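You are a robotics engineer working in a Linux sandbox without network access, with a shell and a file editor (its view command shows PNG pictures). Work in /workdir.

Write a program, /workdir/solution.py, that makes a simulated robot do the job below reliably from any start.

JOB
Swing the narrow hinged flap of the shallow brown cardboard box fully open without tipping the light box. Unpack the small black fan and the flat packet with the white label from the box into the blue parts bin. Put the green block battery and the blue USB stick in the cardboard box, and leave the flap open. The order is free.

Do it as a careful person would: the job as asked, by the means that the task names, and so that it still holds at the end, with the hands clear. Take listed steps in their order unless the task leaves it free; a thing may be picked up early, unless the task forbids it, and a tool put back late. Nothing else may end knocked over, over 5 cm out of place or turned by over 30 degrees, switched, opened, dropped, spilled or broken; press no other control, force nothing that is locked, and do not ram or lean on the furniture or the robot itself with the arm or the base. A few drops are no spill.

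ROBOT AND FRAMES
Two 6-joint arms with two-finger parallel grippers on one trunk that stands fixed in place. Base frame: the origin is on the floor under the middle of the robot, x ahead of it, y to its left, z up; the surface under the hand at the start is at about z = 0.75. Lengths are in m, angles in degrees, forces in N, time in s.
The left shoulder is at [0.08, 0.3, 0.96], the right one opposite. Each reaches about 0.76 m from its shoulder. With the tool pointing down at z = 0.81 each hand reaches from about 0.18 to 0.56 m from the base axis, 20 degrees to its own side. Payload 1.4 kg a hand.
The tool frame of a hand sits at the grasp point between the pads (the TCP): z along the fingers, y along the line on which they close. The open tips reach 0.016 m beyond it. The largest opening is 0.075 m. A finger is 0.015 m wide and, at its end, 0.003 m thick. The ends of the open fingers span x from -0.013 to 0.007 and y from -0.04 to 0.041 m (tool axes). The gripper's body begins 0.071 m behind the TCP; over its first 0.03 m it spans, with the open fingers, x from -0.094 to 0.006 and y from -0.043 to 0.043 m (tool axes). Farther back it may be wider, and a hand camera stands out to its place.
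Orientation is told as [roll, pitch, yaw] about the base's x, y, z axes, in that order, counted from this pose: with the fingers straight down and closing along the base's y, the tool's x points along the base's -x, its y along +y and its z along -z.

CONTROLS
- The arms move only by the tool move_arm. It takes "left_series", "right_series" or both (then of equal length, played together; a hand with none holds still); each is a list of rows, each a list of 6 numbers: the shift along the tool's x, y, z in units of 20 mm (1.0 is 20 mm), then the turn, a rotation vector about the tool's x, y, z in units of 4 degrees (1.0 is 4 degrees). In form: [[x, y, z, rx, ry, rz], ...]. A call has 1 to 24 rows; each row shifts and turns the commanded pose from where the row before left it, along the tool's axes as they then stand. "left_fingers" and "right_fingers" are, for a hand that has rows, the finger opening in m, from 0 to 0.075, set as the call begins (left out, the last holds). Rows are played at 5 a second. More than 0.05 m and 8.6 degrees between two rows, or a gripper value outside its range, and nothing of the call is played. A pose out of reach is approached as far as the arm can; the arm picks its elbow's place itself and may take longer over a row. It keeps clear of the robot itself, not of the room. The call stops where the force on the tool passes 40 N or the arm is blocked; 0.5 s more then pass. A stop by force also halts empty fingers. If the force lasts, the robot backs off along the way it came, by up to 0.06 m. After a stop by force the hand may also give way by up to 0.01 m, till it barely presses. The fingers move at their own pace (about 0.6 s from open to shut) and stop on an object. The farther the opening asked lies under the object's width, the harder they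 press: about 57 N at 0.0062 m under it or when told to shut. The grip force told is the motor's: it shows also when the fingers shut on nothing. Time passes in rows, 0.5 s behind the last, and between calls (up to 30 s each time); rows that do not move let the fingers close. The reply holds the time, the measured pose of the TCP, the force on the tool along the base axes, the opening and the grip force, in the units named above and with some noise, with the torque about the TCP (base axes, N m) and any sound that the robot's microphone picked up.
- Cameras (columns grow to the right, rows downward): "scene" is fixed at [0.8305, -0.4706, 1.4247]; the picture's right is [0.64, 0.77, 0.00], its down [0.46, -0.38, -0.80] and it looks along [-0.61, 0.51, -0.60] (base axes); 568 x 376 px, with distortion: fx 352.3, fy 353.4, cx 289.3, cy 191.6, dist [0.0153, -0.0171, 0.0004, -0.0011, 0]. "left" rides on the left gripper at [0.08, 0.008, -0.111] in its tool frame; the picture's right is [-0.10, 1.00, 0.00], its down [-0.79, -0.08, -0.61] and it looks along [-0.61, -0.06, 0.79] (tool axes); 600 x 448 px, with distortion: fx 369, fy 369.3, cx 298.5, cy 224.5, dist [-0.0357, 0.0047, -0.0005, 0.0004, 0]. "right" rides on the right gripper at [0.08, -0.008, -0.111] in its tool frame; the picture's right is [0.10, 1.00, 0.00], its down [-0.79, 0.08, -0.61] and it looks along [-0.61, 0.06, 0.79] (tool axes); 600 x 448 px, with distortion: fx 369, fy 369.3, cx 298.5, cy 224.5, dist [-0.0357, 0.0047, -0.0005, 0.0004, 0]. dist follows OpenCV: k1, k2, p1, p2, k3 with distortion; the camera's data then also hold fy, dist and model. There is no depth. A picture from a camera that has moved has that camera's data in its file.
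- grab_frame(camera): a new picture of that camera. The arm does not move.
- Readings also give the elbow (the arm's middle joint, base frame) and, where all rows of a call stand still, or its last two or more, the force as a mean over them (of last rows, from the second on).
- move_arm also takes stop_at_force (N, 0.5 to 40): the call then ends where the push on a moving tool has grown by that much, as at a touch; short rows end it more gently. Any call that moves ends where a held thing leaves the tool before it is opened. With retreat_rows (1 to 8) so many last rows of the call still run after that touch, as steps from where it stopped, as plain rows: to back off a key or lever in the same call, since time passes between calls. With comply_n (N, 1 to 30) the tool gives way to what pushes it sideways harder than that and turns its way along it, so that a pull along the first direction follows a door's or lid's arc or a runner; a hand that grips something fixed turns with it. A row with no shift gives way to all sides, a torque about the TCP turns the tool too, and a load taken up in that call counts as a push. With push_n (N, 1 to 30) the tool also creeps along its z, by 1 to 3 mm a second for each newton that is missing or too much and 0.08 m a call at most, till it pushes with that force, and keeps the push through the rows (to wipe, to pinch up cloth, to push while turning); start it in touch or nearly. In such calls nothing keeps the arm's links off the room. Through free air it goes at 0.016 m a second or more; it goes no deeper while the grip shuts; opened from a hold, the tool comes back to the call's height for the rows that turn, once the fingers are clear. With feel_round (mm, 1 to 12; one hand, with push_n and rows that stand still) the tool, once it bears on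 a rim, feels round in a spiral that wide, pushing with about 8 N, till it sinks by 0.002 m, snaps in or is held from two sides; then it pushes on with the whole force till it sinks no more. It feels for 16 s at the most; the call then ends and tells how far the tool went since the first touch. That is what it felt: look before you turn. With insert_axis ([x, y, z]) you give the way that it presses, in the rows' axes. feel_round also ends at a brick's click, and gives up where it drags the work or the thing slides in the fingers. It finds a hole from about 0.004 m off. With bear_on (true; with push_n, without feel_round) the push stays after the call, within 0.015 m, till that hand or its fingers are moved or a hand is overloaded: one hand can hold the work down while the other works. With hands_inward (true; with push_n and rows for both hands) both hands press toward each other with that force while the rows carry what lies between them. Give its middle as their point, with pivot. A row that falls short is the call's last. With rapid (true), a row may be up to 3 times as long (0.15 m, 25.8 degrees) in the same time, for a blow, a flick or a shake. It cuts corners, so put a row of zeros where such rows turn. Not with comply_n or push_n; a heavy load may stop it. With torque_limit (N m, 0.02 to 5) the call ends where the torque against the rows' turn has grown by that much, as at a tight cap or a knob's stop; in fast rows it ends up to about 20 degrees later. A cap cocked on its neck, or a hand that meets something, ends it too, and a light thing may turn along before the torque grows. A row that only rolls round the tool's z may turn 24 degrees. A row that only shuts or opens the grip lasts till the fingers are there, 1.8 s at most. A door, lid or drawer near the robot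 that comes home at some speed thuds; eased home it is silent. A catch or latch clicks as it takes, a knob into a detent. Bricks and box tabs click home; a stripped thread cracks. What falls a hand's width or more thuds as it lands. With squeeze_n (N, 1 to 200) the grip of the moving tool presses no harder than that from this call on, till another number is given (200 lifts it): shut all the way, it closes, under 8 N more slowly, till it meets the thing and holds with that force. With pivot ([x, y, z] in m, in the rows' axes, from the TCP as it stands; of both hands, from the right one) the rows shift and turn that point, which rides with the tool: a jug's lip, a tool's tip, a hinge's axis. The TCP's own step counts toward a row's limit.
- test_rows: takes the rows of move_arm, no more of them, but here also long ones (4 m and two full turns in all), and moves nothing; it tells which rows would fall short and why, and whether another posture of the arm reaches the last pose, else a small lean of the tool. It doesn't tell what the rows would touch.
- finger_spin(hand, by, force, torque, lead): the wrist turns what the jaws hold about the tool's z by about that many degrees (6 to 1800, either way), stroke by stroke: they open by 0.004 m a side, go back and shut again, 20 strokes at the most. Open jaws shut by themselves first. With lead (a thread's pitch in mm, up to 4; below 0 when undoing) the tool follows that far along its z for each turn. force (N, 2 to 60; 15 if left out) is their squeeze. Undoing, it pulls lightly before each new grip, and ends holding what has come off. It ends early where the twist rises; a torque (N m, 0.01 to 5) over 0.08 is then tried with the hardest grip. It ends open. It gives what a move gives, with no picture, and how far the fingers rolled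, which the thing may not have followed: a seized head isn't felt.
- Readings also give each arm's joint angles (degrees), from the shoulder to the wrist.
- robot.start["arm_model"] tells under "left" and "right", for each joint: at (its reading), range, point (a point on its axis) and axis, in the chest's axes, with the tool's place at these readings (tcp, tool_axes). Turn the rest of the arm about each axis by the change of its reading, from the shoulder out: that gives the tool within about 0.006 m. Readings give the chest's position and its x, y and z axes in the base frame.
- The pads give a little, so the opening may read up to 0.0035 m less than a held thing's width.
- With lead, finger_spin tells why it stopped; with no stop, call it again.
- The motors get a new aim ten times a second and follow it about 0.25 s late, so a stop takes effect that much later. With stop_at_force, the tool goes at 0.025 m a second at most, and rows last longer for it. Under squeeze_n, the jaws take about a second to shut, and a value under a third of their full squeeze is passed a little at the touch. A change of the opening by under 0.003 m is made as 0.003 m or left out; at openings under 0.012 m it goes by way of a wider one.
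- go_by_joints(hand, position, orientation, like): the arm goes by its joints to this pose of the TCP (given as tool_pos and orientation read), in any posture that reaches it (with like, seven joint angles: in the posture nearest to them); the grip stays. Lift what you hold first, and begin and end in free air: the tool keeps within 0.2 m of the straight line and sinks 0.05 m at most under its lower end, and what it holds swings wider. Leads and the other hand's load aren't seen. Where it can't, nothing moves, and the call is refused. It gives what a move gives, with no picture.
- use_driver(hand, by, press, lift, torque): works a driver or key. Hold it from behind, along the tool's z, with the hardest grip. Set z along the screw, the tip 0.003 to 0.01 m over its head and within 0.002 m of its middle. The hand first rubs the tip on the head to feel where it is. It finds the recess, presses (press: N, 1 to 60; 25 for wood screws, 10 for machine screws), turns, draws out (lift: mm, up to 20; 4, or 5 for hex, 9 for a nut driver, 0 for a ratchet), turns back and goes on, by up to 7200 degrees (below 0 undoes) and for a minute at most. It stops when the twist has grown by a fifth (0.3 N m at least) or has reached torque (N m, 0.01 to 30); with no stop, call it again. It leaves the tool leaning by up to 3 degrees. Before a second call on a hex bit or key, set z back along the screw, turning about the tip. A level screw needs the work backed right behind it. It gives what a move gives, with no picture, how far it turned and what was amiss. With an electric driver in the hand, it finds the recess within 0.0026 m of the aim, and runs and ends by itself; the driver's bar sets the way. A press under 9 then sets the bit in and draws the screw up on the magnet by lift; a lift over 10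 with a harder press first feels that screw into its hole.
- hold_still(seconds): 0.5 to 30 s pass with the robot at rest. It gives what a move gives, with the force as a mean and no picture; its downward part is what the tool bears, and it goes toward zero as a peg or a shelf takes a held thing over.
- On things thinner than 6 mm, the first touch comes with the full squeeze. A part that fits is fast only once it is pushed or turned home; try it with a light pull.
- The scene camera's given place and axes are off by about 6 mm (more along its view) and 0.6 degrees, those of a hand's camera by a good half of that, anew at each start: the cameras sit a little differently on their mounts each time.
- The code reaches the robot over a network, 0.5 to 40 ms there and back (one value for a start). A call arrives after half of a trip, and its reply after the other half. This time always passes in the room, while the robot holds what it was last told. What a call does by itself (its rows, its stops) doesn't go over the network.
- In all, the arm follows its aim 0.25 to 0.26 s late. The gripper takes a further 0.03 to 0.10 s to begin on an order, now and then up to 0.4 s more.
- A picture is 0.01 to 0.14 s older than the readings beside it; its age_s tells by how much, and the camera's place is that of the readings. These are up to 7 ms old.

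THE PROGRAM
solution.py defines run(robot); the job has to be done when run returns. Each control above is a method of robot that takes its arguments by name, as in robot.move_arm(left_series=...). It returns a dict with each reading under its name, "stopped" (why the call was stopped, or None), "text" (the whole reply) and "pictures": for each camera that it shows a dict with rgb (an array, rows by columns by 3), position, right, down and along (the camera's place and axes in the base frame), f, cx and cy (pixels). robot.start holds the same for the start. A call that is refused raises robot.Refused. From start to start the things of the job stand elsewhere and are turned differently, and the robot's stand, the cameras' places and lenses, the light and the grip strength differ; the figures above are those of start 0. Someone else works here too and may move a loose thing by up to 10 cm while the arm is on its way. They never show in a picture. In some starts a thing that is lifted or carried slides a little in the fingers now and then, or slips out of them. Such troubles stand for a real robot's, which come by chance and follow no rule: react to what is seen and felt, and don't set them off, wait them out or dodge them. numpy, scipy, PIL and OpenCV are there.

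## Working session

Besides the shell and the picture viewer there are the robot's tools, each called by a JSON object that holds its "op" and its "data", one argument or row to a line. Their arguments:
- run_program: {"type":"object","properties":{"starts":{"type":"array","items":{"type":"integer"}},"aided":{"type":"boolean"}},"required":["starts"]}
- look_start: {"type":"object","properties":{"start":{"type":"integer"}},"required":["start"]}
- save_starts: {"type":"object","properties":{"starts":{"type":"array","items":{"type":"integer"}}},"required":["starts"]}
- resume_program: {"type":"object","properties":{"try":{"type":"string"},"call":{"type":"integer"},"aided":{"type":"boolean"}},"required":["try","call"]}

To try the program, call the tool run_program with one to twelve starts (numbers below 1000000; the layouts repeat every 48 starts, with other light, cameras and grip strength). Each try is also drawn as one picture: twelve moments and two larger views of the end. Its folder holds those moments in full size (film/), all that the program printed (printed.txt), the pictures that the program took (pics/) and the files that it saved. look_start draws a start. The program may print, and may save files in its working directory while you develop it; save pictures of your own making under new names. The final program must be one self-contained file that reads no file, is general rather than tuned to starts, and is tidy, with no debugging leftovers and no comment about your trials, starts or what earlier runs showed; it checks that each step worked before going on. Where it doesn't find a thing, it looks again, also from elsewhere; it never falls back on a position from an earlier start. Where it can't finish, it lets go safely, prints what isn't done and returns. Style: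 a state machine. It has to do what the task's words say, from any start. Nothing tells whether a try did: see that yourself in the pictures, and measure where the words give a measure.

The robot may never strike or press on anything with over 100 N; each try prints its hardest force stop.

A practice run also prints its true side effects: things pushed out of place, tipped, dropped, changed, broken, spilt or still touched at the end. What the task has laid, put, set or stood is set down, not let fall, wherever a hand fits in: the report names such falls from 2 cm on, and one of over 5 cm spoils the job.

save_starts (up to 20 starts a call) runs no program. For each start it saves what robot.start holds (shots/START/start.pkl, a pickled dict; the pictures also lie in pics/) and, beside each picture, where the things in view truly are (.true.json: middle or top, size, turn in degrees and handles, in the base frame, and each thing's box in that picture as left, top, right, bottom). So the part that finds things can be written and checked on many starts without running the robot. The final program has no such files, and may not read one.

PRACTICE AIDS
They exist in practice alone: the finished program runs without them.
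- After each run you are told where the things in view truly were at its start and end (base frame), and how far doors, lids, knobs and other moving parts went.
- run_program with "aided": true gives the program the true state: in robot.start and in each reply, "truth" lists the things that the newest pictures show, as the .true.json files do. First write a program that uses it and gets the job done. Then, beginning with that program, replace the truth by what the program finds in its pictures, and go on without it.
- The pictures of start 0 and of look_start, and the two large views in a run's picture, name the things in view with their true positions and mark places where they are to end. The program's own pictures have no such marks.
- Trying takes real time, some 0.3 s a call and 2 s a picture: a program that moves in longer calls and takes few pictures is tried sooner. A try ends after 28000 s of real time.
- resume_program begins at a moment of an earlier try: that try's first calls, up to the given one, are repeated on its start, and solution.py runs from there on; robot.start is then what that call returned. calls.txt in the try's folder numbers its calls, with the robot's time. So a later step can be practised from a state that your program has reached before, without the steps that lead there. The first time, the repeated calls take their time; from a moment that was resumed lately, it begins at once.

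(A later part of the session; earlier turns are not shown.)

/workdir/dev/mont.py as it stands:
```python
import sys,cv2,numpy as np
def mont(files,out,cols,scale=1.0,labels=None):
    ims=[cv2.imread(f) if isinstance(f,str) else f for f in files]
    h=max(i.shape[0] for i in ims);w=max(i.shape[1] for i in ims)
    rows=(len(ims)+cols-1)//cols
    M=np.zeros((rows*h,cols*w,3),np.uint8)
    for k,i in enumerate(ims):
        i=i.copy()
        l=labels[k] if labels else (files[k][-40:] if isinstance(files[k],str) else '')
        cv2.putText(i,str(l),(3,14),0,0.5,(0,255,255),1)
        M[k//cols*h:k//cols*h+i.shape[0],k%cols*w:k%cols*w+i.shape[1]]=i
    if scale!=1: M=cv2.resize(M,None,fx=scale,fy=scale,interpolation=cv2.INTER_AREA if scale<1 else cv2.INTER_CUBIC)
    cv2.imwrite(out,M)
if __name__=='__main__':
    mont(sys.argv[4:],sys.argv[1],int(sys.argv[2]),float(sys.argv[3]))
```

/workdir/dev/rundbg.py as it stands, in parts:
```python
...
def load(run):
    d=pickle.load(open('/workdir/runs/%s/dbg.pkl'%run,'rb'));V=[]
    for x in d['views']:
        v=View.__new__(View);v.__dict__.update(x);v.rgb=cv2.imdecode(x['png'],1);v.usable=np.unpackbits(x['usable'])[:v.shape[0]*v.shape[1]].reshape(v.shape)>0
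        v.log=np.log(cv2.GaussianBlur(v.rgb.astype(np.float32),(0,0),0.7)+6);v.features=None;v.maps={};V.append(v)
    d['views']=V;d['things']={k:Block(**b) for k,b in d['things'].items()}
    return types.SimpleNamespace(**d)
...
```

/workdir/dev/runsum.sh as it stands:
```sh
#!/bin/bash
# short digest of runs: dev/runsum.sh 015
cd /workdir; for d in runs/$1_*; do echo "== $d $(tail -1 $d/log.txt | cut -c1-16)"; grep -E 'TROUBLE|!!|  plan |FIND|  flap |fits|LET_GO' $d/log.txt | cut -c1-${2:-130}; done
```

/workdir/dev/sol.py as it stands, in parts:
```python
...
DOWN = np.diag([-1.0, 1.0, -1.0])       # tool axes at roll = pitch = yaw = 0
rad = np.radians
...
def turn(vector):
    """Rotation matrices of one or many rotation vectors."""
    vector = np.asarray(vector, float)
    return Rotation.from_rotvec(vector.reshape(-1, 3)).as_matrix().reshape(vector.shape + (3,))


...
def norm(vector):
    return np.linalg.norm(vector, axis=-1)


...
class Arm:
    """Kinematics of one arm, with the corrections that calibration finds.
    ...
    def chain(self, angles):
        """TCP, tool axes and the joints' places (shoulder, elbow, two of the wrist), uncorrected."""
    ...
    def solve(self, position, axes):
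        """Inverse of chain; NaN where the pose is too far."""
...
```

{"op": "run_program", "data": {
  "starts": [4,5,2,3,6,11],
  "aided": true
}}

```text
start 4: the program crashed; ended at 1004 s after 399 calls; force stops 0; side effects: bin was pushed out of place; picture: runs/015_start4/film.png
truly, at the start (base frame, m): mailer flap middle [0.48, -0.183, 0.784], turned to 190.0 degrees (shut 190.0, open 0.0); spare case fan middle [0.456, -0.167, 0.766], turned -88.0 degrees; blue parts bin middle [0.379, 0.265, 0.812], turned -164.0 degrees; screw packet middle [0.465, -0.105, 0.76], turned 0.0 degrees; block battery middle [0.307, 0.089, 0.774], turned -86.0 degrees; open mailer box top [0.465, -0.125, 0.754], turned -90.0 degrees; usb stick middle [0.424, 0.061, 0.754], turned 98.0 degrees; open desktop computer middle [0.407, -0.398, 0.919], turned -161.0 degrees; cross screwdriver middle [0.535, 0.295, 0.765], turned -86.0 degrees; usb plug middle [0.494, -0.283, 0.754], turned -155.0 degrees; open mailer box middle [0.465, -0.125, 0.765], turned -88.0 degrees; hard drive middle [0.592, 0.455, 0.76], turned -89.0 degrees; dock test button middle [0.659, 0.32, 0.777], slid to -0.0 (shut 0.0, open 0.002); dock erase button middle [0.659, 0.275, 0.777], slid to -0.0 (shut 0.0, open 0.002); dock clone button middle [0.659, 0.365, 0.777], slid to -0.0 (shut 0.0, open 0.002); memory module middle [0.54, 0.081, 0.752], turned 2.0 degrees
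truly, at the end (base frame, m): mailer flap middle [0.484, -0.154, 0.784], turned to 189.0 degrees (shut 190.0, open 0.0); spare case fan middle [0.46, -0.138, 0.766], turned -93.0 degrees; blue parts bin middle [0.361, 0.341, 0.812], turned -163.0 degrees; screw packet middle [0.341, 0.401, 0.76], turned 105.0 degrees; block battery middle [0.409, -0.079, 0.778], turned 26.0 degrees; open mailer box top [0.473, -0.095, 0.754], turned -95.0 degrees; usb stick middle [0.524, -0.088, 0.758], turned -3.0 degrees; open desktop computer middle [0.407, -0.398, 0.919], turned -161.0 degrees; disc tray middle [0.254, -0.411, 0.844], slid to 0.0 (shut 0.0, open 0.09); usb plug middle [0.503, -0.261, 0.754], turned -148.0 degrees; open mailer box middle [0.473, -0.095, 0.765], turned -93.0 degrees; keyboard and mouse receiver middle [0.581, -0.361, 1.039], turned -161.0 degrees; cross screwdriver middle [0.535, 0.295, 0.765], turned -86.0 degrees; usb lead middle [0.587, -0.118, 0.77]; hard drive middle [0.592, 0.455, 0.76], turned -89.0 degrees; grey network lead middle [0.618, -0.196, 0.755]
truly, parts that move: mailer flap turns from 190 (shut) to 0 (open) degrees: 190 at the start, 187.8 to 190 on the way, 189 at the end; dock test button slides from 0 (shut) to 2 (open) mm: -0 at the start, -0 to -0 on the way, -0 at the end; dock erase button slides from 0 (shut) to 2 (open) mm: -0 at the start, -0 to -0 on the way, -0 at the end; dock clone button slides from 0 (shut) to 2 (open) mm: -0 at the start, -0 to -0 on the way, -0 at the end; disc tray slides from 0 (shut) to 90 (open) mm: 0 at the start, 0 to 0 on the way, 0 at the end; label print button slides from 0 (shut) to 2 (open) mm: -0 at the start, -0 to -0 on the way, -0 at the end
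flap: the box has been moved
flap: the box has been moved
flap: the box has been moved
flap: the box has been moved
flap: the flap is out of reach
fan: the fingers missed it
packet: the left hand was stopped: left hand out of reach, approached as far as the arm can
fan: the fingers missed it
packet: the left hand was stopped: left hand out of reach, approached as far as the arm can
fan: the fingers missed it
fan: it does not stay where it was seen
cut off

start 5: the program ran to its end; ended at 538 s after 224 calls; force stops 0; side effects: none; picture: runs/015_start5/film.png
truly, at the start (base frame, m): mailer flap middle [0.53, -0.183, 0.784], turned to 190.0 degrees (shut 190.0, open 0.0); spare case fan middle [0.506, -0.167, 0.766], turned -88.0 degrees; blue parts bin middle [0.405, 0.292, 0.812], turned -63.0 degrees; screw packet middle [0.515, -0.105, 0.76], turned 0.0 degrees; block battery middle [0.464, 0.095, 0.774], turned 154.0 degrees; open mailer box top [0.515, -0.125, 0.754], turned -90.0 degrees; usb stick middle [0.413, 0.029, 0.754], turned 74.0 degrees; hard drive middle [0.32, -0.408, 1.009], turned -161.0 degrees; open desktop computer middle [0.457, -0.398, 0.919], turned -161.0 degrees; cross screwdriver middle [0.585, 0.295, 0.765], turned -86.0 degrees; shift key middle [0.387, -0.533, 0.768], slid to -0.0 (shut 0.0, open 0.003); usb plug middle [0.544, -0.283, 0.754], turned -155.0 degrees; caps key middle [0.406, -0.53, 0.769], slid to -0.0 (shut 0.0, open 0.003); fn key middle [0.367, -0.545, 0.767], slid to -0.0 (shut 0.0, open 0.003); tab key middle [0.425, -0.529, 0.77], slid to -0.0 (shut 0.0, open 0.003); grave key middle [0.444, -0.527, 0.771], slid to -0.0 (shut 0.0, open 0.003)
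truly, at the end (base frame, m): mailer flap middle [0.534, -0.226, 0.771], turned to 1.7 degrees (shut 190.0, open 0.0); spare case fan middle [0.35, 0.267, 0.766], turned 28.0 degrees; blue parts bin middle [0.405, 0.292, 0.812], turned -62.0 degrees; screw packet middle [0.406, 0.294, 0.76], turned 118.0 degrees; block battery middle [0.504, -0.123, 0.778], turned 92.0 degrees; open mailer box top [0.519, -0.127, 0.754], turned -91.0 degrees; usb stick middle [0.556, -0.131, 0.758], turned -89.0 degrees; hard drive middle [0.32, -0.408, 1.009], turned -161.0 degrees; open desktop computer middle [0.457, -0.398, 0.919], turned -161.0 degrees; usb plug middle [0.511, -0.311, 0.757], turned 178.0 degrees; open mailer box middle [0.519, -0.127, 0.765], turned -89.0 degrees; shift key middle [0.387, -0.533, 0.768], slid to -0.0 (shut 0.0, open 0.003); caps key middle [0.406, -0.53, 0.769], slid to -0.0 (shut 0.0, open 0.003); fn key middle [0.367, -0.545, 0.767], slid to -0.0 (shut 0.0, open 0.003); tab key middle [0.425, -0.529, 0.77], slid to -0.0 (shut 0.0, open 0.003); keyboard and mouse receiver middle [0.631, -0.361, 1.039], turned -161.0 degrees
truly, parts that move: mailer flap turns from 190 (shut) to 0 (open) degrees: 190 at the start, -0 to 190 on the way, 1.7 at the end; shift key slides from 0 (shut) to 3 (open) mm: -0 at the start, -0 to -0 on the way, -0 at the end; caps key slides from 0 (shut) to 3 (open) mm: -0 at the start, -0 to -0 on the way, -0 at the end; fn key slides from 0 (shut) to 3 (open) mm: -0 at the start, -0 to -0 on the way, -0 at the end; tab key slides from 0 (shut) to 3 (open) mm: -0 at the start, -0 to -0 on the way, -0 at the end; grave key slides from 0 (shut) to 3 (open) mm: -0 at the start, -0 to -0 on the way, -0 at the end; letter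 a key slides from 0 (shut) to 3 (open) mm: -0 at the start, -0 to -0 on the way, -0 at the end; dock erase button slides from 0 (shut) to 2 (open) mm: -0 at the start, -0 to -0 on the way, -0 at the end
flap: the box is not to be seen
done

start 2: the program ran to its end; ended at 570 s after 252 calls; force stops 0; side effects: none; picture: runs/015_start2/film.png
truly, at the start (base frame, m): mailer flap middle [0.63, -0.233, 0.784], turned to 190.0 degrees (shut 190.0, open 0.0); spare case fan middle [0.606, -0.217, 0.766], turned -88.0 degrees; blue parts bin middle [0.488, 0.271, 0.812], turned -86.0 degrees; screw packet middle [0.615, -0.155, 0.76], turned 0.0 degrees; block battery middle [0.465, 0.032, 0.774], turned 12.0 degrees; open mailer box top [0.615, -0.175, 0.754], turned -90.0 degrees; usb stick middle [0.578, 0.039, 0.754], turned -149.0 degrees; open desktop computer middle [0.557, -0.448, 0.919], turned -161.0 degrees; open mailer box middle [0.615, -0.175, 0.765], turned -88.0 degrees; usb plug middle [0.644, -0.333, 0.754], turned -155.0 degrees; shift key middle [0.487, -0.583, 0.768], slid to -0.0 (shut 0.0, open 0.003); tab key middle [0.525, -0.579, 0.77], slid to -0.0 (shut 0.0, open 0.003); grave key middle [0.544, -0.577, 0.771], slid to -0.0 (shut 0.0, open 0.003); letter a key middle [0.503, -0.605, 0.769], slid to -0.0 (shut 0.0, open 0.003); esc key middle [0.563, -0.579, 0.771], slid to -0.0 (shut 0.0, open 0.003); letter z key middle [0.484, -0.613, 0.768], slid to -0.0 (shut 0.0, open 0.003)
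truly, at the end (base frame, m): mailer flap middle [0.64, -0.275, 0.771], turned to 1.8 degrees (shut 190.0, open 0.0); spare case fan middle [0.425, 0.265, 0.766], turned 4.0 degrees; blue parts bin middle [0.488, 0.271, 0.812], turned -86.0 degrees; screw packet middle [0.495, 0.272, 0.76], turned -174.0 degrees; block battery middle [0.555, -0.169, 0.778], turned -178.0 degrees; open mailer box top [0.622, -0.177, 0.754], turned -89.0 degrees; usb stick middle [0.614, -0.199, 0.758], turned -148.0 degrees; open desktop computer middle [0.557, -0.448, 0.919], turned -161.0 degrees; open mailer box middle [0.622, -0.177, 0.765], turned -87.0 degrees; usb plug middle [0.616, -0.359, 0.758], turned -179.0 degrees; shift key middle [0.487, -0.583, 0.768], slid to -0.0 (shut 0.0, open 0.003); tab key middle [0.525, -0.579, 0.77], slid to -0.0 (shut 0.0, open 0.003); grave key middle [0.544, -0.577, 0.771], slid to -0.0 (shut 0.0, open 0.003); alt key middle [0.465, -0.618, 0.767], slid to -0.0 (shut 0.0, open 0.003); letter z key middle [0.484, -0.613, 0.768], slid to -0.0 (shut 0.0, open 0.003); letter a key middle [0.503, -0.605, 0.769], slid to -0.0 (shut 0.0, open 0.003)
truly, parts that move: mailer flap turns from 190 (shut) to 0 (open) degrees: 190 at the start, -0 to 190 on the way, 1.8 at the end; shift key slides from 0 (shut) to 3 (open) mm: -0 at the start, -0 to -0 on the way, -0 at the end; tab key slides from 0 (shut) to 3 (open) mm: -0 at the start, -0 to -0 on the way, -0 at the end; grave key slides from 0 (shut) to 3 (open) mm: -0 at the start, -0 to -0 on the way, -0 at the end; letter a key slides from 0 (shut) to 3 (open) mm: -0 at the start, -0 to -0 on the way, -0 at the end; esc key slides from 0 (shut) to 3 (open) mm: -0 at the start, -0 to -0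 on the way, -0 at the end; letter z key slides from 0 (shut) to 3 (open) mm: -0 at the start, -0 to -0 on the way, -0 at the end; alt key slides from 0 (shut) to 3 (open) mm: -0 at the start, -0 to -0 on the way, -0 at the end
flap: the box is not to be seen
battery: the fingers met something on the way down
done

start 3: the program ran to its end; ended at 448 s after 157 calls; force stops 0; side effects: none; picture: runs/015_start3/film.png
truly, at the start (base frame, m): mailer flap middle [0.21, -0.469, 0.784], turned to 190.0 degrees (shut 190.0, open 0.0); spare case fan middle [0.204, -0.441, 0.766], turned -133.0 degrees; blue parts bin middle [0.528, -0.005, 0.812], turned -22.0 degrees; screw packet middle [0.255, -0.403, 0.76], turned -45.0 degrees; block battery middle [0.296, -0.154, 0.774], turned 63.0 degrees; open mailer box top [0.24, -0.417, 0.754], turned -135.0 degrees; usb stick middle [0.384, -0.285, 0.754], turned 23.0 degrees; cable tie middle [0.283, -0.684, 0.752], turned -67.0 degrees; monitor power cord middle [0.283, -0.805, 0.764]; grey network lead middle [0.322, -0.686, 0.755]; grey network lead middle [0.3, -0.634, 0.757]; grey network lead middle [0.306, -0.6, 0.756]; grey network lead middle [0.298, -0.576, 0.755]; computer power cord middle [0.407, -0.687, 0.772]; video lead middle [0.028, -0.782, 0.794]; usb plug middle [0.15, -0.549, 0.754], turned 160.0 degrees
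truly, at the end (base frame, m): mailer flap middle [0.21, -0.469, 0.784], turned to 190.0 degrees (shut 190.0, open 0.0); spare case fan middle [0.204, -0.441, 0.766], turned -133.0 degrees; blue parts bin middle [0.528, -0.005, 0.812], turned -22.0 degrees; screw packet middle [0.255, -0.403, 0.76], turned -45.0 degrees; block battery middle [0.296, -0.154, 0.774], turned 63.0 degrees; open mailer box top [0.24, -0.417, 0.754], turned -135.0 degrees; usb stick middle [0.384, -0.285, 0.754], turned 23.0 degrees; memory module middle [0.439, -0.325, 0.752], turned -43.0 degrees; open mailer box middle [0.24, -0.417, 0.765], turned -133.0 degrees; usb lead middle [0.313, -0.508, 0.768]; far usb plug middle [0.49, -0.446, 0.754], turned 15.0 degrees; hard drive middle [0.573, -0.375, 0.76], turned -135.0 degrees; cross screwdriver middle [0.587, -0.17, 0.765], turned -131.0 degrees; grey network lead middle [0.298, -0.576, 0.755]; usb plug middle [0.15, -0.549, 0.754], turned 160.0 degrees; grey network lead middle [0.306, -0.6, 0.756]
truly, parts that move: mailer flap turns from 190 (shut) to 0 (open) degrees: 190 at the start, 190 to 190 on the way, 190 at the end; dock erase button slides from 0 (shut) to 2 (open) mm: -0 at the start, -0 to -0 on the way, -0 at the end; dock test button slides from 0 (shut) to 2 (open) mm: -0 at the start, -0 to -0 on the way, -0 at the end; dock clone button slides from 0 (shut) to 2 (open) mm: -0 at the start, -0 to -0 on the way, -0 at the end
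survey: the left hand was stopped: left hand out of reach, approached as far as the arm can
survey: the left hand was stopped: left hand out of reach, approached as far as the arm can
survey: no free way for the left hand
survey: the left hand was stopped: left hand out of reach, approached as far as the arm can
survey: the left hand was stopped: left hand out of reach, approached as far as the arm can
not done: flap, fan, packet, battery, stick

start 6: the program ran to its end; ended at 298 s after 123 calls; force stops 1, the hardest at 40 N; side effects: none; picture: runs/015_start6/film.png
truly, at the start (base frame, m): mailer flap middle [0.246, -0.504, 0.784], turned to 190.0 degrees (shut 190.0, open 0.0); spare case fan middle [0.24, -0.476, 0.766], turned -133.0 degrees; blue parts bin middle [0.498, -0.041, 0.812], turned -41.0 degrees; screw packet middle [0.29, -0.438, 0.76], turned -45.0 degrees; block battery middle [0.346, -0.301, 0.774], turned -34.0 degrees; open mailer box top [0.276, -0.453, 0.754], turned -135.0 degrees; usb stick middle [0.375, -0.237, 0.754], turned -51.0 degrees; open desktop computer middle [0.041, -0.605, 0.919], turned 154.0 degrees; usb plug middle [0.185, -0.585, 0.754], turned 160.0 degrees; open mailer box middle [0.276, -0.453, 0.765], turned -133.0 degrees; memory module middle [-0.01, -0.602, 1.001], turned 154.0 degrees; keyboard and mouse receiver middle [0.191, -0.702, 1.039], turned 154.0 degrees; usb lead middle [0.348, -0.543, 0.768]; grey network lead middle [0.333, -0.611, 0.755]; grey network lead middle [0.342, -0.635, 0.756]; grey network lead middle [0.336, -0.669, 0.757]
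truly, at the end (base frame, m): mailer flap middle [0.246, -0.504, 0.784], turned to 190.0 degrees (shut 190.0, open 0.0); spare case fan middle [0.24, -0.476, 0.766], turned -133.0 degrees; blue parts bin middle [0.498, -0.041, 0.812], turned -41.0 degrees; screw packet middle [0.29, -0.438, 0.76], turned -45.0 degrees; block battery middle [0.346, -0.301, 0.774], turned -34.0 degrees; open mailer box top [0.276, -0.453, 0.754], turned -135.0 degrees; usb stick middle [0.375, -0.237, 0.754], turned -51.0 degrees; open mailer box middle [0.276, -0.453, 0.765], turned -133.0 degrees; memory module middle [0.474, -0.361, 0.752], turned -43.0 degrees; usb lead middle [0.348, -0.543, 0.768]; far usb plug middle [0.526, -0.482, 0.754], turned 15.0 degrees; cross screwdriver middle [0.622, -0.205, 0.765], turned -131.0 degrees; hard drive middle [0.608, -0.41, 0.76], turned -135.0 degrees; usb plug middle [0.185, -0.585, 0.754], turned 160.0 degrees; grey network lead middle [0.333, -0.611, 0.755]; grey network lead middle [0.342, -0.635, 0.756]
truly, parts that move: mailer flap turns from 190 (shut) to 0 (open) degrees: 190 at the start, 190 to 190 on the way, 190 at the end; dock erase button slides from 0 (shut) to 2 (open) mm: -0 at the start, -0 to -0 on the way, -0 at the end; dock clone button slides from 0 (shut) to 2 (open) mm: -0 at the start, -0 to -0 on the way, -0 at the end; dock test button slides from 0 (shut) to 2 (open) mm: -0 at the start, -0 to -0 on the way, -0 at the end
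survey: the left hand was stopped: left hand out of reach, approached as far as the arm can
survey: the left hand was stopped: left hand out of reach, approached as far as the arm can
survey: row 1 steps farther than a row can; nothing moved
survey: the left hand was stopped: stopped in row 13 (left hand): the force on the tool passed its limit at 40 N (the readings are from after the stop) (forearm on the other arm); the commanded pose is now the measured one
survey: the left hand was stopped: left hand out of reach, approached as far as the arm can
not done: flap, fan, packet, battery, stick

start 11: the program ran to its end; ended at 576 s after 240 calls; force stops 1, the hardest at 40 N; side effects: none; picture: runs/015_start11/film.png
truly, at the start (base frame, m): mailer flap middle [0.63, -0.133, 0.784], turned to 190.0 degrees (shut 190.0, open 0.0); spare case fan middle [0.606, -0.117, 0.766], turned -88.0 degrees; blue parts bin middle [0.502, 0.279, 0.812], turned -108.0 degrees; screw packet middle [0.615, -0.055, 0.76], turned 0.0 degrees; block battery middle [0.559, 0.06, 0.774], turned 62.0 degrees; open mailer box top [0.615, -0.075, 0.754], turned -90.0 degrees; usb stick middle [0.467, 0.079, 0.754], turned -128.0 degrees; hard drive middle [0.42, -0.358, 1.009], turned -161.0 degrees; open desktop computer middle [0.557, -0.348, 0.919], turned -161.0 degrees; ctrl key middle [0.469, -0.471, 0.767], slid to -0.0 (shut 0.0, open 0.003); usb plug middle [0.644, -0.233, 0.754], turned -155.0 degrees; open mailer box middle [0.615, -0.075, 0.765], turned -88.0 degrees; shift key middle [0.487, -0.483, 0.768], slid to -0.0 (shut 0.0, open 0.003); caps key middle [0.506, -0.48, 0.769], slid to -0.0 (shut 0.0, open 0.003); fn key middle [0.467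, -0.495, 0.767], slid to -0.0 (shut 0.0, open 0.003); tab key middle [0.525, -0.479, 0.77], slid to -0.0 (shut 0.0, open 0.003)
truly, at the end (base frame, m): mailer flap middle [0.635, -0.17, 0.771], turned to 1.8 degrees (shut 190.0, open 0.0); spare case fan middle [0.536, 0.233, 0.766], turned -18.0 degrees; blue parts bin middle [0.502, 0.279, 0.812], turned -108.0 degrees; screw packet middle [0.442, 0.299, 0.76], turned -17.0 degrees; block battery middle [0.556, -0.061, 0.778], turned -28.0 degrees; open mailer box top [0.617, -0.073, 0.754], turned -89.0 degrees; usb stick middle [0.608, -0.089, 0.758], turned -178.0 degrees; hard drive middle [0.42, -0.358, 1.009], turned -161.0 degrees; disc eject button middle [0.354, -0.379, 0.855], slid to -0.0 (shut 0.0, open 0.002); disc tray middle [0.404, -0.361, 0.844], slid to 0.0 (shut 0.0, open 0.09); open desktop computer middle [0.557, -0.348, 0.919], turned -161.0 degrees; ctrl key middle [0.469, -0.471, 0.767], slid to -0.0 (shut 0.0, open 0.003); fn key middle [0.467, -0.495, 0.767], slid to -0.0 (shut 0.0, open 0.003); shift key middle [0.487, -0.483, 0.768], slid to -0.0 (shut 0.0, open 0.003); caps key middle [0.506, -0.48, 0.769], slid to -0.0 (shut 0.0, open 0.003); alt key middle [0.465, -0.518, 0.767], slid to -0.0 (shut 0.0, open 0.003)
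truly, parts that move: mailer flap turns from 190 (shut) to 0 (open) degrees: 190 at the start, -0 to 190 on the way, 1.8 at the end; ctrl key slides from 0 (shut) to 3 (open) mm: -0 at the start, -0 to -0 on the way, -0 at the end; shift key slides from 0 (shut) to 3 (open) mm: -0 at the start, -0 to -0 on the way, -0 at the end; caps key slides from 0 (shut) to 3 (open) mm: -0 at the start, -0 to -0 on the way, -0 at the end; fn key slides from 0 (shut) to 3 (open) mm: -0 at the start, -0 to -0 on the way, -0 at the end; tab key slides from 0 (shut) to 3 (open) mm: -0 at the start, -0 to -0 on the way, -0 at the end; alt key slides from 0 (shut) to 3 (open) mm: -0 at the start, -0 to -0 on the way, -0 at the end; letter z key slides from 0 (shut) to 3 (open) mm: -0 at the start, -0 to -0 on the way, -0 at the end
flap: the box is not to be seen
done
```

```bash
cd /workdir; dev/runsum.sh 015 120 | grep -v -E 'plan (left|right)' | cut -c1-150; grep -E 'see box|cal |  box' runs/015_start4/log.txt | head -12 | cut -c1-140
```

```text
== runs/015_start11  576/837 #240   
 180/258 #64 TROUBLE the box is not to be seen
 319/471 #127 FIND fan fan
 412/596 #168    !! stopped in row 3 (left hand): the force on the tool passed its limit at 40 N (the readings are from 
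== runs/015_start2  570/824 #252   
 168/236 #62 TROUBLE the box is not to be seen
 413/589 #173 TROUBLE the fingers met something on the way down
== runs/015_start3  448/564 #157   
  90/100 #33    !! None {'left hand out of reach, approached as far as the arm can': 'row 1 (row 1: the arm would meet t
  90/100 #33 TROUBLE the left hand was stopped: left hand out of reach, approached as far as the arm can
 166/214 #60    !! None {'left hand out of reach, approached as far as the arm can': 'row 12 (row 12: the arm would meet
 166/214 #60 TROUBLE the left hand was stopped: left hand out of reach, approached as far as the arm can
 232/301 #84 TROUBLE no free way for the left hand
 313/410 #111    !! None {'left hand out of reach, approached as far as the arm can': 'row 11 (row 11: the arm would mee
 313/410 #111 TROUBLE the left hand was stopped: left hand out of reach, approached as far as the arm can
 438/556 #153    !! None {'left hand out of reach, approached as far as the arm can': 'row 16 (row 16: the arm would mee
 438/556 #153 TROUBLE the left hand was stopped: left hand out of reach, approached as far as the arm can
 440/558 #155    !! None {'left hand out of reach, approached as far as the arm can': 'row 2 (row 2: the arm would meet 
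== runs/015_start4 1004/1447 #399  
 128/185 #46 TROUBLE the box has been moved
 160/220 #59 TROUBLE the box has been moved
 190/254 #72 TROUBLE the box has been moved
 222/297 #85 TROUBLE the box has been moved
 232/311 #90 TROUBLE the flap is out of reach
 248/337 #96 FIND fan fan
 289/394 #111 TROUBLE the fingers missed it
 387/531 #150    !! None {'left hand out of reach, approached as far as the arm can': 'row 4 (row 4: the arm would meet 
 387/531 #150 TROUBLE the left hand was stopped: left hand out of reach, approached as far as the arm can
 389/533 #152    !! None {'left hand out of reach, approached as far as the arm can': 'row 1 (row 1: the arm would meet 
 510/706 #208 FIND fan fan
 550/770 #223 TROUBLE the fingers missed it
 644/936 #267    !! None {'left hand out of reach, approached as far as the arm can': 'row 6 (row 6: the arm would meet 
 644/936 #267 TROUBLE the left hand was stopped: left hand out of reach, approached as far as the arm can
 646/939 #269    !! None {'left hand out of reach, approached as far as the arm can': 'row 1 (row 1: the arm would meet 
 709/1042 #297 TROUBLE the fingers missed it
 792/1166 #334 FIND fan fan
 835/1224 #346 FIND fan fan
 878/1283 #360 FIND fan fan
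 910/1332 #370 TROUBLE it does not stay where it was seen
 934/1359 #378 FIND fan fan
 966/1399 #388 FIND fan fan
1000/1443 #398 FIND fan fan
== runs/015_start5  538/747 #224   
 169/234 #62 TROUBLE the box is not to be seen
== runs/015_start6  298/385 #123   
  87/102 #34    !! None {'left hand out of reach, approached as far as the arm can': 'row 5 (row 5: the arm would meet t
  87/102 #34 TROUBLE the left hand was stopped: left hand out of reach, approached as far as the arm can
 146/192 #59    !! None {'left hand out of reach, approached as far as the arm can': 'row 12 (row 12: the arm would meet
 146/192 #59 TROUBLE the left hand was stopped: left hand out of reach, approached as far as the arm can
 223/286 #92    !! stopped in row 13 (left hand): the force on the tool passed its limit at 40 N (the readings are from 
 223/286 #92 TROUBLE the left hand was stopped: stopped in row 13 (left hand): the force on the tool passed its limit at
 288/375 #120    !! None {'left hand out of reach, approached as far as the arm can': 'row 12 (row 12: the arm would mee
 288/375 #120 TROUBLE the left hand was stopped: left hand out of reach, approached as far as the arm can
  85/145 #40   cal left [0.1 0.1 -0.3 -2.8 -1.0 0.3] [-0.0 -0.5 1.9] mount [-2.6 2.8 -0.3]
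  85/145 #40   cal right [0.2 -0.2 0.6 -3.2 -1.3 -2.2] [-0.2 0.5 4.5] mount [4.1 3.7 -4.3]
  85/145 #40   box [474 -130 765] 2.0 cpu 28.5
 117/172 #42   see box [17] 0.56 [471 -131 765] yaw 2 [210 155 30] err [6 -6 0] moved [-3 -1]
 128/185 #46   see box [18, 19] 0.40 [442 -283 765] yaw 1 [210 155 30] err [-23 -158 0] moved [-29 -152]
 139/195 #51   see box [20] 0.29 [474 -285 765] yaw 2 [210 155 30] err [9 -160 0] moved [32 -2]
 144/202 #53   see box [21] 0.70 [473 -129 765] yaw 2 [210 155 30] err [8 -4 0] moved [31 154]
 150/207 #55   see box [22] 0.50 [472 -131 765] yaw 1 [210 155 30] err [7 -6 0] moved [-1 -2]
 160/220 #59   see box [23, 24] 0.40 [442 -283 765] yaw 1 [210 155 30] err [-23 -158 0] moved [-30 -152]
 170/230 #64   see box [25] 0.28 [439 -287 765] yaw 2 [210 155 30] err [-26 -162 0] moved [-3 -4]
 174/236 #66   see box [26] 0.70 [473 -129 765] yaw 2 [210 155 30] err [8 -4 0] moved [31 154]
 180/242 #68   see box [27] 0.52 [471 -131 765] yaw 2 [210 155 30] err [6 -6 0] moved [-2 -2]
```

```bash
cd /workdir && grep -h '!!' runs/015_start{3,6,4,11}/log.txt | sed 's/.*can.: //' | cut -c1-230; grep -B6 -A8 '#168    !!' runs/015_start11/log.txt | cut -c1-140;  grep -B10 -A1 'TROUBLE the fingers met' runs/015_start2/log.txt | cut -c1-140; grep -B9 'FIND' runs/015_start11/log.txt | cut -c1-140; grep -h 'plan [lr]' runs/015_start{2,5,11}/log.txt | cut -c16-80
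```

```text
'row 1 (row 1: the arm would meet the other arm; short by 0.012 m and 2.0 degrees)'}
'row 12 (row 12: the arm would meet the other arm; short by 0.009 m and 1.0 degrees)'}
'row 11 (row 11: the arm would meet the other arm; short by 0.011 m and 1.0 degrees)'}
'row 16 (row 16: the arm would meet the other arm; short by 0.007 m and 1.0 degrees)'}
'row 2 (row 2: the arm would meet the other arm; short by 0.003 m and 0.0 degrees)'}
'row 5 (row 5: the arm would meet the other arm; short by 0.01 m and 5.0 degrees)'}
'row 12 (row 12: the arm would meet the other arm; short by 0.007 m and 1.0 degrees)'}
 223/286 #92    !! stopped in row 13 (left hand): the force on the tool passed its limit at 40 N (the readings are from after the stop) (forearm on the other arm); the commanded pose is now the measured one {}
'row 12 (row 12: the arm would meet the other arm; short by 0.008 m and 1.0 degrees)'}
'row 4 (row 4: the arm would meet the other arm; short by 0.009 m and 0.0 degrees)'}
'row 1 (row 1: the arm would meet the other arm; short by 0.008 m and 1.0 degrees)'}
'row 6 (row 6: the arm would meet the other arm; short by 0.006 m and 0.0 degrees)'}
'row 1 (row 1: the arm would meet the other arm; short by 0.006 m and 0.0 degrees)'}
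 412/596 #168    !! stopped in row 3 (left hand): the force on the tool passed its limit at 40 N (the readings are from after the stop); the commanded pose is now the measured one {}
 403/587 #163   see packet [50] 0.97 [445 -2 756] yaw 0 [55 45 12] err [-5 -2 0] moved [2 -1]
 403/588 #163 PICK packet
 406/590 #164     play l 6 [446 -3 811] miss [2.4 -0.5 3.8] w71.1 F [-7 4 -2] 
 408/592 #165     play l 6 [445 -3 808] miss [1.2 -0.4 0.7] w71.1 F [2 -2 2] 
 410/593 #166     play l 7 [441 0 774] miss [-3.2 2.3 -5.7] w71.1 F [5 -4 -0] 
 411/595 #167     play l 6 [447 -4 774] miss [2.8 -1.8 6.7] w71.1 F [-2 1 1] 
 412/596 #168    !! stopped in row 3 (left hand): the force on the tool passed its limit at 40 N (the readings are from after the stop); the
 412/596 #168     play l 6 [447 -5 770] miss [2.7 -2.7 2.9] w71.1 F [9 -6 0] 
 414/597 #169     play l 2 [447 -6 771] miss [0.6 -1.1 0.2] w44.2 F [11 -8 0] {'left_fingers': 0.0, 'squeeze_n': 30}
 417/600 #170     play l 12 [444 -3 883] miss [0.4 -0.5 5.2] w44.2 F [-5 4 -1] 
 417/600 #170 CARRY packet
 424/613 #171     play l 13 [439 297 921] miss [0.6 -1.8 -1.6] w44.2 F [11 -1 1] 
 424/615 #172     view 51 scene
 424/615 #172   see box [51] 0.69 [606 -73 765] yaw 2 [210 155 30] err [-11 -0 0] moved [2 4]
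 424/616 #172   see bin [51] 0.41 [493 281 812] yaw 163 [235 148 125] err [-9 2 0] moved [0 0]
 398/576 #167     view 51 right
 398/576 #167   see battery [51] 0.93 [456 30 772] yaw 11 [26 18 45] err [-9 -2 -2] moved [2 2]
 404/580 #168     play r 8 [451 30 831] miss [-0.5 0.9 0.2] w45.7 F [-1 -1 2] {'right_fingers': np.float64(0.044)}
 404/581 #169     view 52 right
 404/581 #169   see battery [52] 0.94 [459 30 772] yaw 11 [26 18 45] err [-6 -2 -2] moved [3 -1]
 404/582 #169 PICK battery
 407/584 #170     play r 6 [454 30 830] miss [-0.1 1.0 -0.5] w45.7 F [-7 -4 0] 
 409/586 #171     play r 7 [456 28 800] miss [-0.6 -1.8 -2.5] w45.7 F [-1 -1 0] 
 411/587 #172     play r 6 [458 29 794] miss [0.8 -0.4 3.3] w45.7 F [-3 -3 1] 
 413/589 #173     play r 6 [454 29 784] miss [-2.7 -0.8 -6.9] w45.7 F [7 5 -0] 
 413/589 #173 TROUBLE the fingers met something on the way down
 413/589 #173 RECOVER battery
 308/456 #120     play l 6 [524 237 817] miss [-0.8 0.5 -0.8] w60.5 F [-6 1 -0] 
 310/459 #121     play l 7 [527 237 791] miss [1.8 -0.0 1.6] w60.5 F [0 -0 1] 
 312/461 #122     play l 6 [525 237 781] miss [0.6 0.1 3.1] w60.5 F [2 -0 3] 
 314/462 #123     play l 6 [525 237 781] miss [0.6 -0.5 2.7] w60.5 F [0 -1 4] 
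 314/464 #124     play l 2 [524 236 776] miss [-1.9 -0.1 -4.5] w71.4 F [-2 1 3] {'left_fingers': 0.071}
 318/467 #125     play l 15 [525 237 922] miss [0.6 -0.3 -5.6] w71.4 F [-2 1 -2] 
 319/468 #126     play l 2 [526 237 924] miss [0.5 0.1 1.8] w75.0 F [-3 1 -2] {'left_fingers': 0.075}
 319/469 #127     view 39 left
 319/471 #127   see fan [39] 0.21 [529 240 766] yaw 163 [60 60 25] err [-7 7 0] moved [3 2]
 319/471 #127 FIND fan fan
plan right -> None cost 2.0 lean 11 roll -83 open 75 cpu 2.1
plan left -> bin cost 1.5 lean 4 roll 45 open 75 cpu 1.1
 plan right -> None cost 4.2 lean 11 roll 96 open 75 cpu 3.7
 plan left -> bin cost 1.9 lean 0 roll 104 open 71 cpu 3.3
 plan right -> box cost 1.4 lean 10 roll 26 open 44 cpu 0.8
 plan right -> box cost 8.0 lean 30 roll 2 open 44 cpu 0.8
 plan right -> box cost 6.4 lean 20 roll -4 open 44 cpu 0.8
 plan right -> box cost 5.2 lean 20 roll -9 open 44 cpu 0.8
 plan right -> box cost 1.5 lean 0 roll 113 open 52 cpu 0.8
plan right -> None cost 1.0 lean 0 roll -74 open 75 cpu 2.5
plan left -> bin cost 1.3 lean 4 roll -7 open 75 cpu 1.6
 plan right -> None cost 2.4 lean 0 roll 106 open 75 cpu 5.0
 plan left -> bin cost 2.4 lean 0 roll -33 open 75 cpu 2.3
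 plan right -> box cost 2.4 lean 8 roll -109 open 44 cpu 1.7
 plan right -> box cost 2.7 lean 0 roll -32 open 44 cpu 1.1
plan right -> None cost 5.3 lean 16 roll -76 open 75 cpu 1.5
plan left -> bin cost 1.0 lean 0 roll -11 open 75 cpu 1.4
plan left -> bin cost 3.6 lean 8 roll 67 open 75 cpu 1.2
 plan right -> None cost 10.5 lean 30 roll 19 open 58 cpu 3.1
 plan left -> bin cost 3.0 lean 0 roll -38 open 71 cpu 2.5
 plan right -> box cost 4.8 lean 30 roll -31 open 44 cpu 1.7
 plan right -> box cost 5.2 lean 20 roll -14 open 44 cpu 1.2
```

```bash
cd /workdir/dev && export OMP_NUM_THREADS=1; cat > lagfit.py <<'E'
from rundbg import *
import glob,os
def series(run,name):
    d=pickle.load(open('/workdir/runs/%s/dbg.pkl'%run,'rb'));st=d['start'];a=Arm(name,st['arm_model'][name],np.array(st['chest position']))
    def rd(o): return np.array(o[name+'_tool_pos']),Rotation.from_euler('xyz',o[name+'_orientation'],degrees=True).as_matrix()@DOWN
    p,R=rd(st);R=Rotation.from_euler('xyz',[0,0,0]).as_matrix()@DOWN;q0=a.solve(*rd(st));out=[]
    for kw,o in d['moves']:
        rows=kw.get(name+'_series')
        if rows is None: continue
        C=[a.solve(p,R)]
        for r in rows:
            p=p+R@np.array(r[:3])*0.02;R=R@turn(np.array(r[3:])*rad(4));C.append(a.solve(p,R))
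        if o['stopped'] or any('reach' in k for k in o): break
        q=a.solve(*rd(o));out.append((np.array(C),q0,q,o[name+'_contact_force'],o[name+'_gripper_force']));q0=q
    return a,out
if __name__=='__main__':
  for run in sys.argv[1:]:
    for name in ('left','right'):
        a,S=series(run,name)
        E=np.degrees([C[-1]-q for C,q0,q,F,g in S]);D=np.degrees([q-q0 for C,q0,q,F,g in S]);W=np.degrees([C[-1]-C[-4] if len(C)>4 else C[-1]*0 for C,q0,q,F,g in S])
        o=[]
        for j in range(6):
            s=''
            for lo,hi in ((0.1,0.5),(0.5,2),(2,99)):
                up=E[(W[:,j]>lo)&(W[:,j]<hi)&(D[:,j]>0.1),j];dn=E[(-W[:,j]>lo)&(-W[:,j]<hi)&(D[:,j]<-0.1),j]
                s+=' %5.2f~%.2f'%((np.median(up)-np.median(dn))/2,np.median(np.abs(np.r_[up-np.median(up),dn-np.median(dn)]))*1.48) if min(len(up),len(dn))>2 else '     -    '
            o.append(s)
        print(run,name,len(S));print('\n'.join('   j%d %s'%(j,o[j]) for j in range(6)))
E
python lagfit.py 015_start5 015_start2 2>/dev/null
```

```text
015_start5 left 51
   j0      -         -      0.33~0.16
   j1      -      0.63~0.16  0.47~0.11
   j2   0.36~0.22  0.42~0.10  0.54~0.19
   j3      -      0.24~0.15  0.29~0.06
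   j4      -      0.41~0.10     -    
   j5      -         -      0.37~0.13
015_start5 right 106
   j0   0.24~0.21  0.07~0.23  0.12~0.03
   j1   0.78~0.53  1.01~0.50  0.74~0.35
   j2   0.52~0.75  0.00~1.16  0.53~0.64
   j3   0.31~0.61 -0.02~0.46  0.47~0.56
   j4   0.30~0.29  0.39~0.18     -    
   j5   0.41~0.14     -      0.46~0.41
015_start2 left 49
   j0      -         -      0.11~0.08
   j1      -      0.79~0.29  0.78~0.26
   j2      -      0.30~0.28  0.51~0.64
   j3   0.16~0.20  0.33~0.16     -    
   j4      -      0.31~0.13     -    
   j5      -         -      0.30~0.32
015_start2 right 121
   j0   0.22~0.08  0.20~0.10     -    
   j1   0.63~0.30  0.86~0.22  0.81~0.21
   j2  -0.00~0.47  0.54~0.45  0.53~0.30
   j3   0.31~0.46  0.32~0.37  0.31~0.37
   j4   0.16~0.15  0.20~0.07     -    
   j5   0.30~0.15  0.21~0.12  0.25~0.19
```

```bash
cd /workdir/dev && export OMP_NUM_THREADS=1; cat > t1.py <<'E'
from lagfit import *
np.set_printoptions(linewidth=200,precision=2,suppress=True)
for run in ('015_start5','015_start2','015_start11','015_start4'):
  for name in ('right','left'):
    a,S=series(run,name);o=[]
    for j in range(6):
        same,rev=[],[]
        for (C0,a0,b0,F0,g0),(C1,a1,b1,F1,g1) in zip(S,S[1:]):
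            if np.abs(b1-a1).max()>rad(12) or a.chain(b1)[0][2]<0.785 or a.chain(a1)[0][2]<0.785: continue
            w0=(C0[-1]-C0[max(0,len(C0)-5)])[j];w1=(b1-a1)[j]
            if abs(w0)<rad(0.1) or abs(w1)<rad(0.15) or abs((b0-a0)[j])<rad(0.15): continue
            de=np.degrees((C1[-1]-b1-C0[-1]+b0)[j])*np.sign(w1);(same if w0*w1>0 else rev).append(de)
        o.append('%5.2f~%.2f %5.2f~%.2f'%(np.median(same) if same else 0,np.std(same) if same else 0,np.median(rev)/2 if rev else 0,np.std(rev)/2 if rev else 0))
    print(run[4:],name[0],len(S),' | '.join(o))
a,S=series('015_start2','right')
for k,(C,q0,q,F,g) in enumerate(S):
    p=a.chain(q)[0]
    if 84<k<100: print(k,len(C)-1,(p*1000).round(),'q',np.degrees(q[1:4]).round(),'dq',np.degrees(q-q0)[:4],'dc',np.degrees(C[-1]-C[0])[:4],'e',np.degrees(C[-1]-q)[:4])
E
python t1.py 2>/dev/null
```

```text
start5 r 106 -0.18~0.03  0.15~0.06 | -0.19~0.68  0.53~0.59 | -0.43~0.75  0.22~0.37 | -0.37~0.65  0.13~0.16 | -0.19~0.08  0.00~0.00 | -0.21~0.15  0.18~0.03
start5 l 51 -0.33~0.10  0.19~0.00 | -0.19~0.22  0.00~0.00 | -0.35~0.13  0.00~0.00 | -0.44~0.00  0.01~0.04 | -0.16~0.04  0.00~0.00 | -0.15~0.00  0.00~0.00
start2 r 121 -0.07~0.12  0.18~0.04 | -0.23~0.48  0.69~0.47 | -0.42~0.94  0.08~0.32 | -0.39~0.64 -0.02~0.21 | -0.21~0.09  0.24~0.07 | -0.15~0.24  0.18~0.11
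start2 l 49  0.05~0.10  0.00~0.00 | -0.04~0.24  0.00~0.00 | -0.34~0.34  0.37~0.03 | -0.45~0.24  0.19~0.00 |  0.00~0.00  0.00~0.00 | -0.08~0.30  0.00~0.00
start11 r 103 -0.12~0.08  0.16~0.04 | -0.23~0.51  0.74~0.15 | -0.39~0.93  0.05~0.24 | -0.18~0.46  0.13~0.12 | -0.15~0.12  0.30~0.10 | -0.17~0.21  0.24~0.10
start11 l 50 -0.27~0.13 -0.00~0.00 | -0.14~0.75  1.03~0.89 | -0.31~0.54  0.28~0.52 | -0.21~0.49  0.08~0.31 |  0.14~0.00  0.16~0.00 | -0.21~0.39  0.02~0.00
start4 r 158 -0.12~0.12  0.16~0.03 | -0.03~0.23  0.43~0.30 | -0.27~0.43  0.15~0.29 | -0.24~0.45 -0.08~0.15 | -0.15~0.25  0.16~0.00 | -0.22~0.10  0.30~0.06
start4 l 19  0.00~0.00  0.00~0.00 | -0.44~0.00  0.90~0.00 | -0.37~0.00  0.34~0.00 |  0.00~0.00  0.29~0.00 | -0.20~0.00  0.00~0.00 | -0.39~0.06  0.00~0.00
85 6 [561. -32. 773.] q [69. 31. 57.] dq [-0.21  0.93 -0.15 -0.83] dc [-0.49  0.81  0.53 -1.62] e [ 0.02  0.78  0.31 -0.29]
86 2 [562. -31. 772.] q [69. 31. 57.] dq [-0.07 -0.07  0.29 -0.59] dc [0. 0. 0. 0.] e [0.1  0.85 0.02 0.3 ]
87 12 [536. -48. 867.] q [55. 36. 67.] dq [ -0.08 -13.99   5.12   9.88] dc [ -0.08 -15.62   4.72  10.57] e [ 0.1  -0.79 -0.38  0.99]
88 8 [ 587. -191.  884.] q [54. 34. 70.] dq [-16.88  -1.11  -1.8    3.  ] dc [-16.97  -0.97  -1.64   2.38] e [ 0.01 -0.65 -0.22  0.37]
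89 6 [ 564. -208.  875.] q [47. 49. 63.] dq [-1.19 -6.95 14.37 -6.36] dc [-1.26 -7.68 15.48 -7.16] e [-0.07 -1.38  0.89 -0.43]
90 6 [ 596. -208.  887.] q [55. 32. 71.] dq [ -0.63   8.09 -17.05   7.31] dc [ -0.52   9.93 -17.83   7.88] e [0.04 0.46 0.11 0.14]
91 6 [ 596. -208.  881.] q [57. 30. 72.] dq [-0.06  1.46 -1.56  1.15] dc [ 0.07  1.63 -1.38  0.85] e [ 0.17  0.63  0.29 -0.15]
92 11 [ 616. -193.  813.] q [66. 27. 65.] dq [ 1.22  9.81 -3.25 -6.83] dc [ 1.44 10.14 -3.94 -6.6 ] e [ 0.39  0.95 -0.4   0.08]
93 7 [ 618. -191.  782.] q [70. 27. 62.] dq [ 0.18  3.69 -0.22 -2.89] dc [ 0.12  3.59 -0.38 -2.44] e [ 0.33  0.85 -0.56  0.53]
94 6 [ 622. -191.  776.] q [71. 26. 61.] dq [-0.1   1.29 -1.13 -0.69] dc [-0.04  0.62  0.55 -1.58] e [ 0.39  0.18  1.13 -0.36]
95 6 [ 621. -190.  776.] q [71. 27. 61.] dq [ 0.11 -0.58  1.07 -0.65] dc [ 0.07 -1.46  1.57 -0.84] e [ 0.35 -0.7   1.63 -0.55]
96 2 [ 622. -190.  776.] q [70. 28. 60.] dq [-0.   -0.49  1.05 -0.88] dc [0. 0. 0. 0.] e [ 0.35 -0.2   0.57  0.33]
97 12 [ 594. -208.  869.] q [58. 30. 72.] dq [ -1.21 -12.16   2.1   12.23] dc [ -1.56 -13.03   1.6   12.51] e [ 0.01 -1.07  0.07  0.61]
98 2 [ 592. -208.  869.] q [58. 30. 72.] dq [ 0.03 -0.28  0.37  0.12] dc [0. 0. 0. 0.] e [-0.03 -0.8  -0.3   0.49]
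99 6 [ 595. -207.  880.] q [58. 28. 73.] dq [-0.07 -0.21 -1.76  1.01] dc [ 0.    0.06 -1.34  0.68] e [ 0.04 -0.52  0.13  0.16]
```

```bash
cd /workdir/dev && export OMP_NUM_THREADS=1; cat > t1.py <<'E'
from lagfit import *
np.set_printoptions(linewidth=200,precision=2,suppress=True)
for run in ('015_start5','015_start2','015_start11','015_start4','015_start6'):
  for name in ('right','left'):
    a,S=series(run,name);way=np.zeros(6);R=[]
    for C,q0,q,F,g in S:
        for c0,c1 in zip(C,C[1:]): way=np.where(np.abs(c1-c0)>rad(0.04),np.sign(c1-c0),way)
        p,_,J=a.chain(q)
        if p[2]>0.8: R.append((C[-1]-q,way.copy(),norm((J[2]-a.base)[:2]),q,np.abs(C[-1]-C[0])))
    E,W,X,Q,D=map(np.array,zip(*R));E=np.degrees(E);res=np.zeros_like(E);o=[]
    for j in range(6):
        A=np.c_[np.ones(len(E)),(X-0.33)*10,W[:,j],W[:,j]*(X-0.33)*10];ok=D[:,j]>rad(1.5)
        c=np.linalg.lstsq(A[ok],E[ok,j],rcond=None)[0];res[:,j]=E[:,j]-A@c;o.append(' '.join('%5.2f'%x for x in c)+'~%.2f'%res[ok,j].std())
    d=(a.chain(Q+rad(res))[0]-a.chain(Q)[0])*1000
    print(run[4:],name[0],len(E),' | '.join(o[:4]),'mm',d.std(0))
E
python t1.py 2>/dev/null
```

```text
start5 r 70  0.28 -0.23  0.15  0.03~0.11 | -0.02  0.42  0.62  0.08~0.61 |  0.09 -0.86  0.25  0.11~0.72 | -0.20  0.53  0.20  0.09~0.52 mm [1.29 1.17 3.66]
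start5 l 36  0.23 -0.08  0.24  0.01~0.11 | -0.05 -0.15  0.52  0.26~0.18 | -0.20 -0.05  0.40  0.09~0.19 |  0.24  0.00  0.18  0.05~0.13 mm [0.76 1.15 1.12]
start2 r 87  0.29 -0.06  0.14  0.03~0.07 |  0.10  0.11  0.46  0.24~0.39 | -0.19 -0.31  0.06  0.23~0.56 |  0.46  0.01  0.09  0.12~0.36 mm [1.11 0.74 2.04]
start2 l 37 -0.33  0.13  0.19  0.04~0.14 |  0.04  0.31  0.44  0.22~0.36 | -0.37 -0.40  0.33  0.00~0.53 |  0.24  0.26  0.17  0.06~0.28 mm [1.04 0.91 2.23]
start11 r 74  0.08 -0.06  0.07  0.07~0.10 |  0.74 -0.46  1.18 -0.19~0.63 | -1.03  0.47  0.97 -0.38~0.83 |  0.59 -0.06  0.34 -0.12~0.50 mm [2.01 1.26 3.62]
start11 l 39 -0.30  0.15  0.22 -0.01~0.09 |  0.42 -0.13  0.64  0.11~0.38 | -0.88  0.35  0.40  0.05~0.60 |  0.47 -0.11  0.13  0.15~0.42 mm [1.45 0.92 1.78]
start4 r 135 -0.15 -0.02  0.26  0.03~0.12 | -0.69 -0.33  0.81 -0.04~0.36 |  0.69  0.29  0.47 -0.13~0.49 | -0.46 -0.18  0.18  0.05~0.39 mm [1.08 1.49 2.5 ]
start4 l 19  0.15  0.02  0.36 -0.06~0.26 | -0.97 -0.04  0.82 -0.08~0.26 |  1.30 -0.19  0.31 -0.12~0.40 | -1.32 -0.04  0.22 -0.10~0.21 mm [1.   0.96 1.71]
start6 r 39 -0.01  0.15  0.22 -0.03~0.60 | -0.72 -0.10  0.53  0.50~0.51 |  0.20 -0.38  0.62  0.64~1.43 | -1.13 -0.01  0.52 -0.07~1.94 mm [8.36 6.35 3.61]
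start6 l 9  2.14 -1.76 -2.02  2.55~0.77 |  0.01  1.66  0.39  0.11~0.54 |  0.05 -1.55 -0.14  1.05~0.30 |  0.32 -0.17  0.16  0.72~0.57 mm [8.42 9.96 4.77]
```

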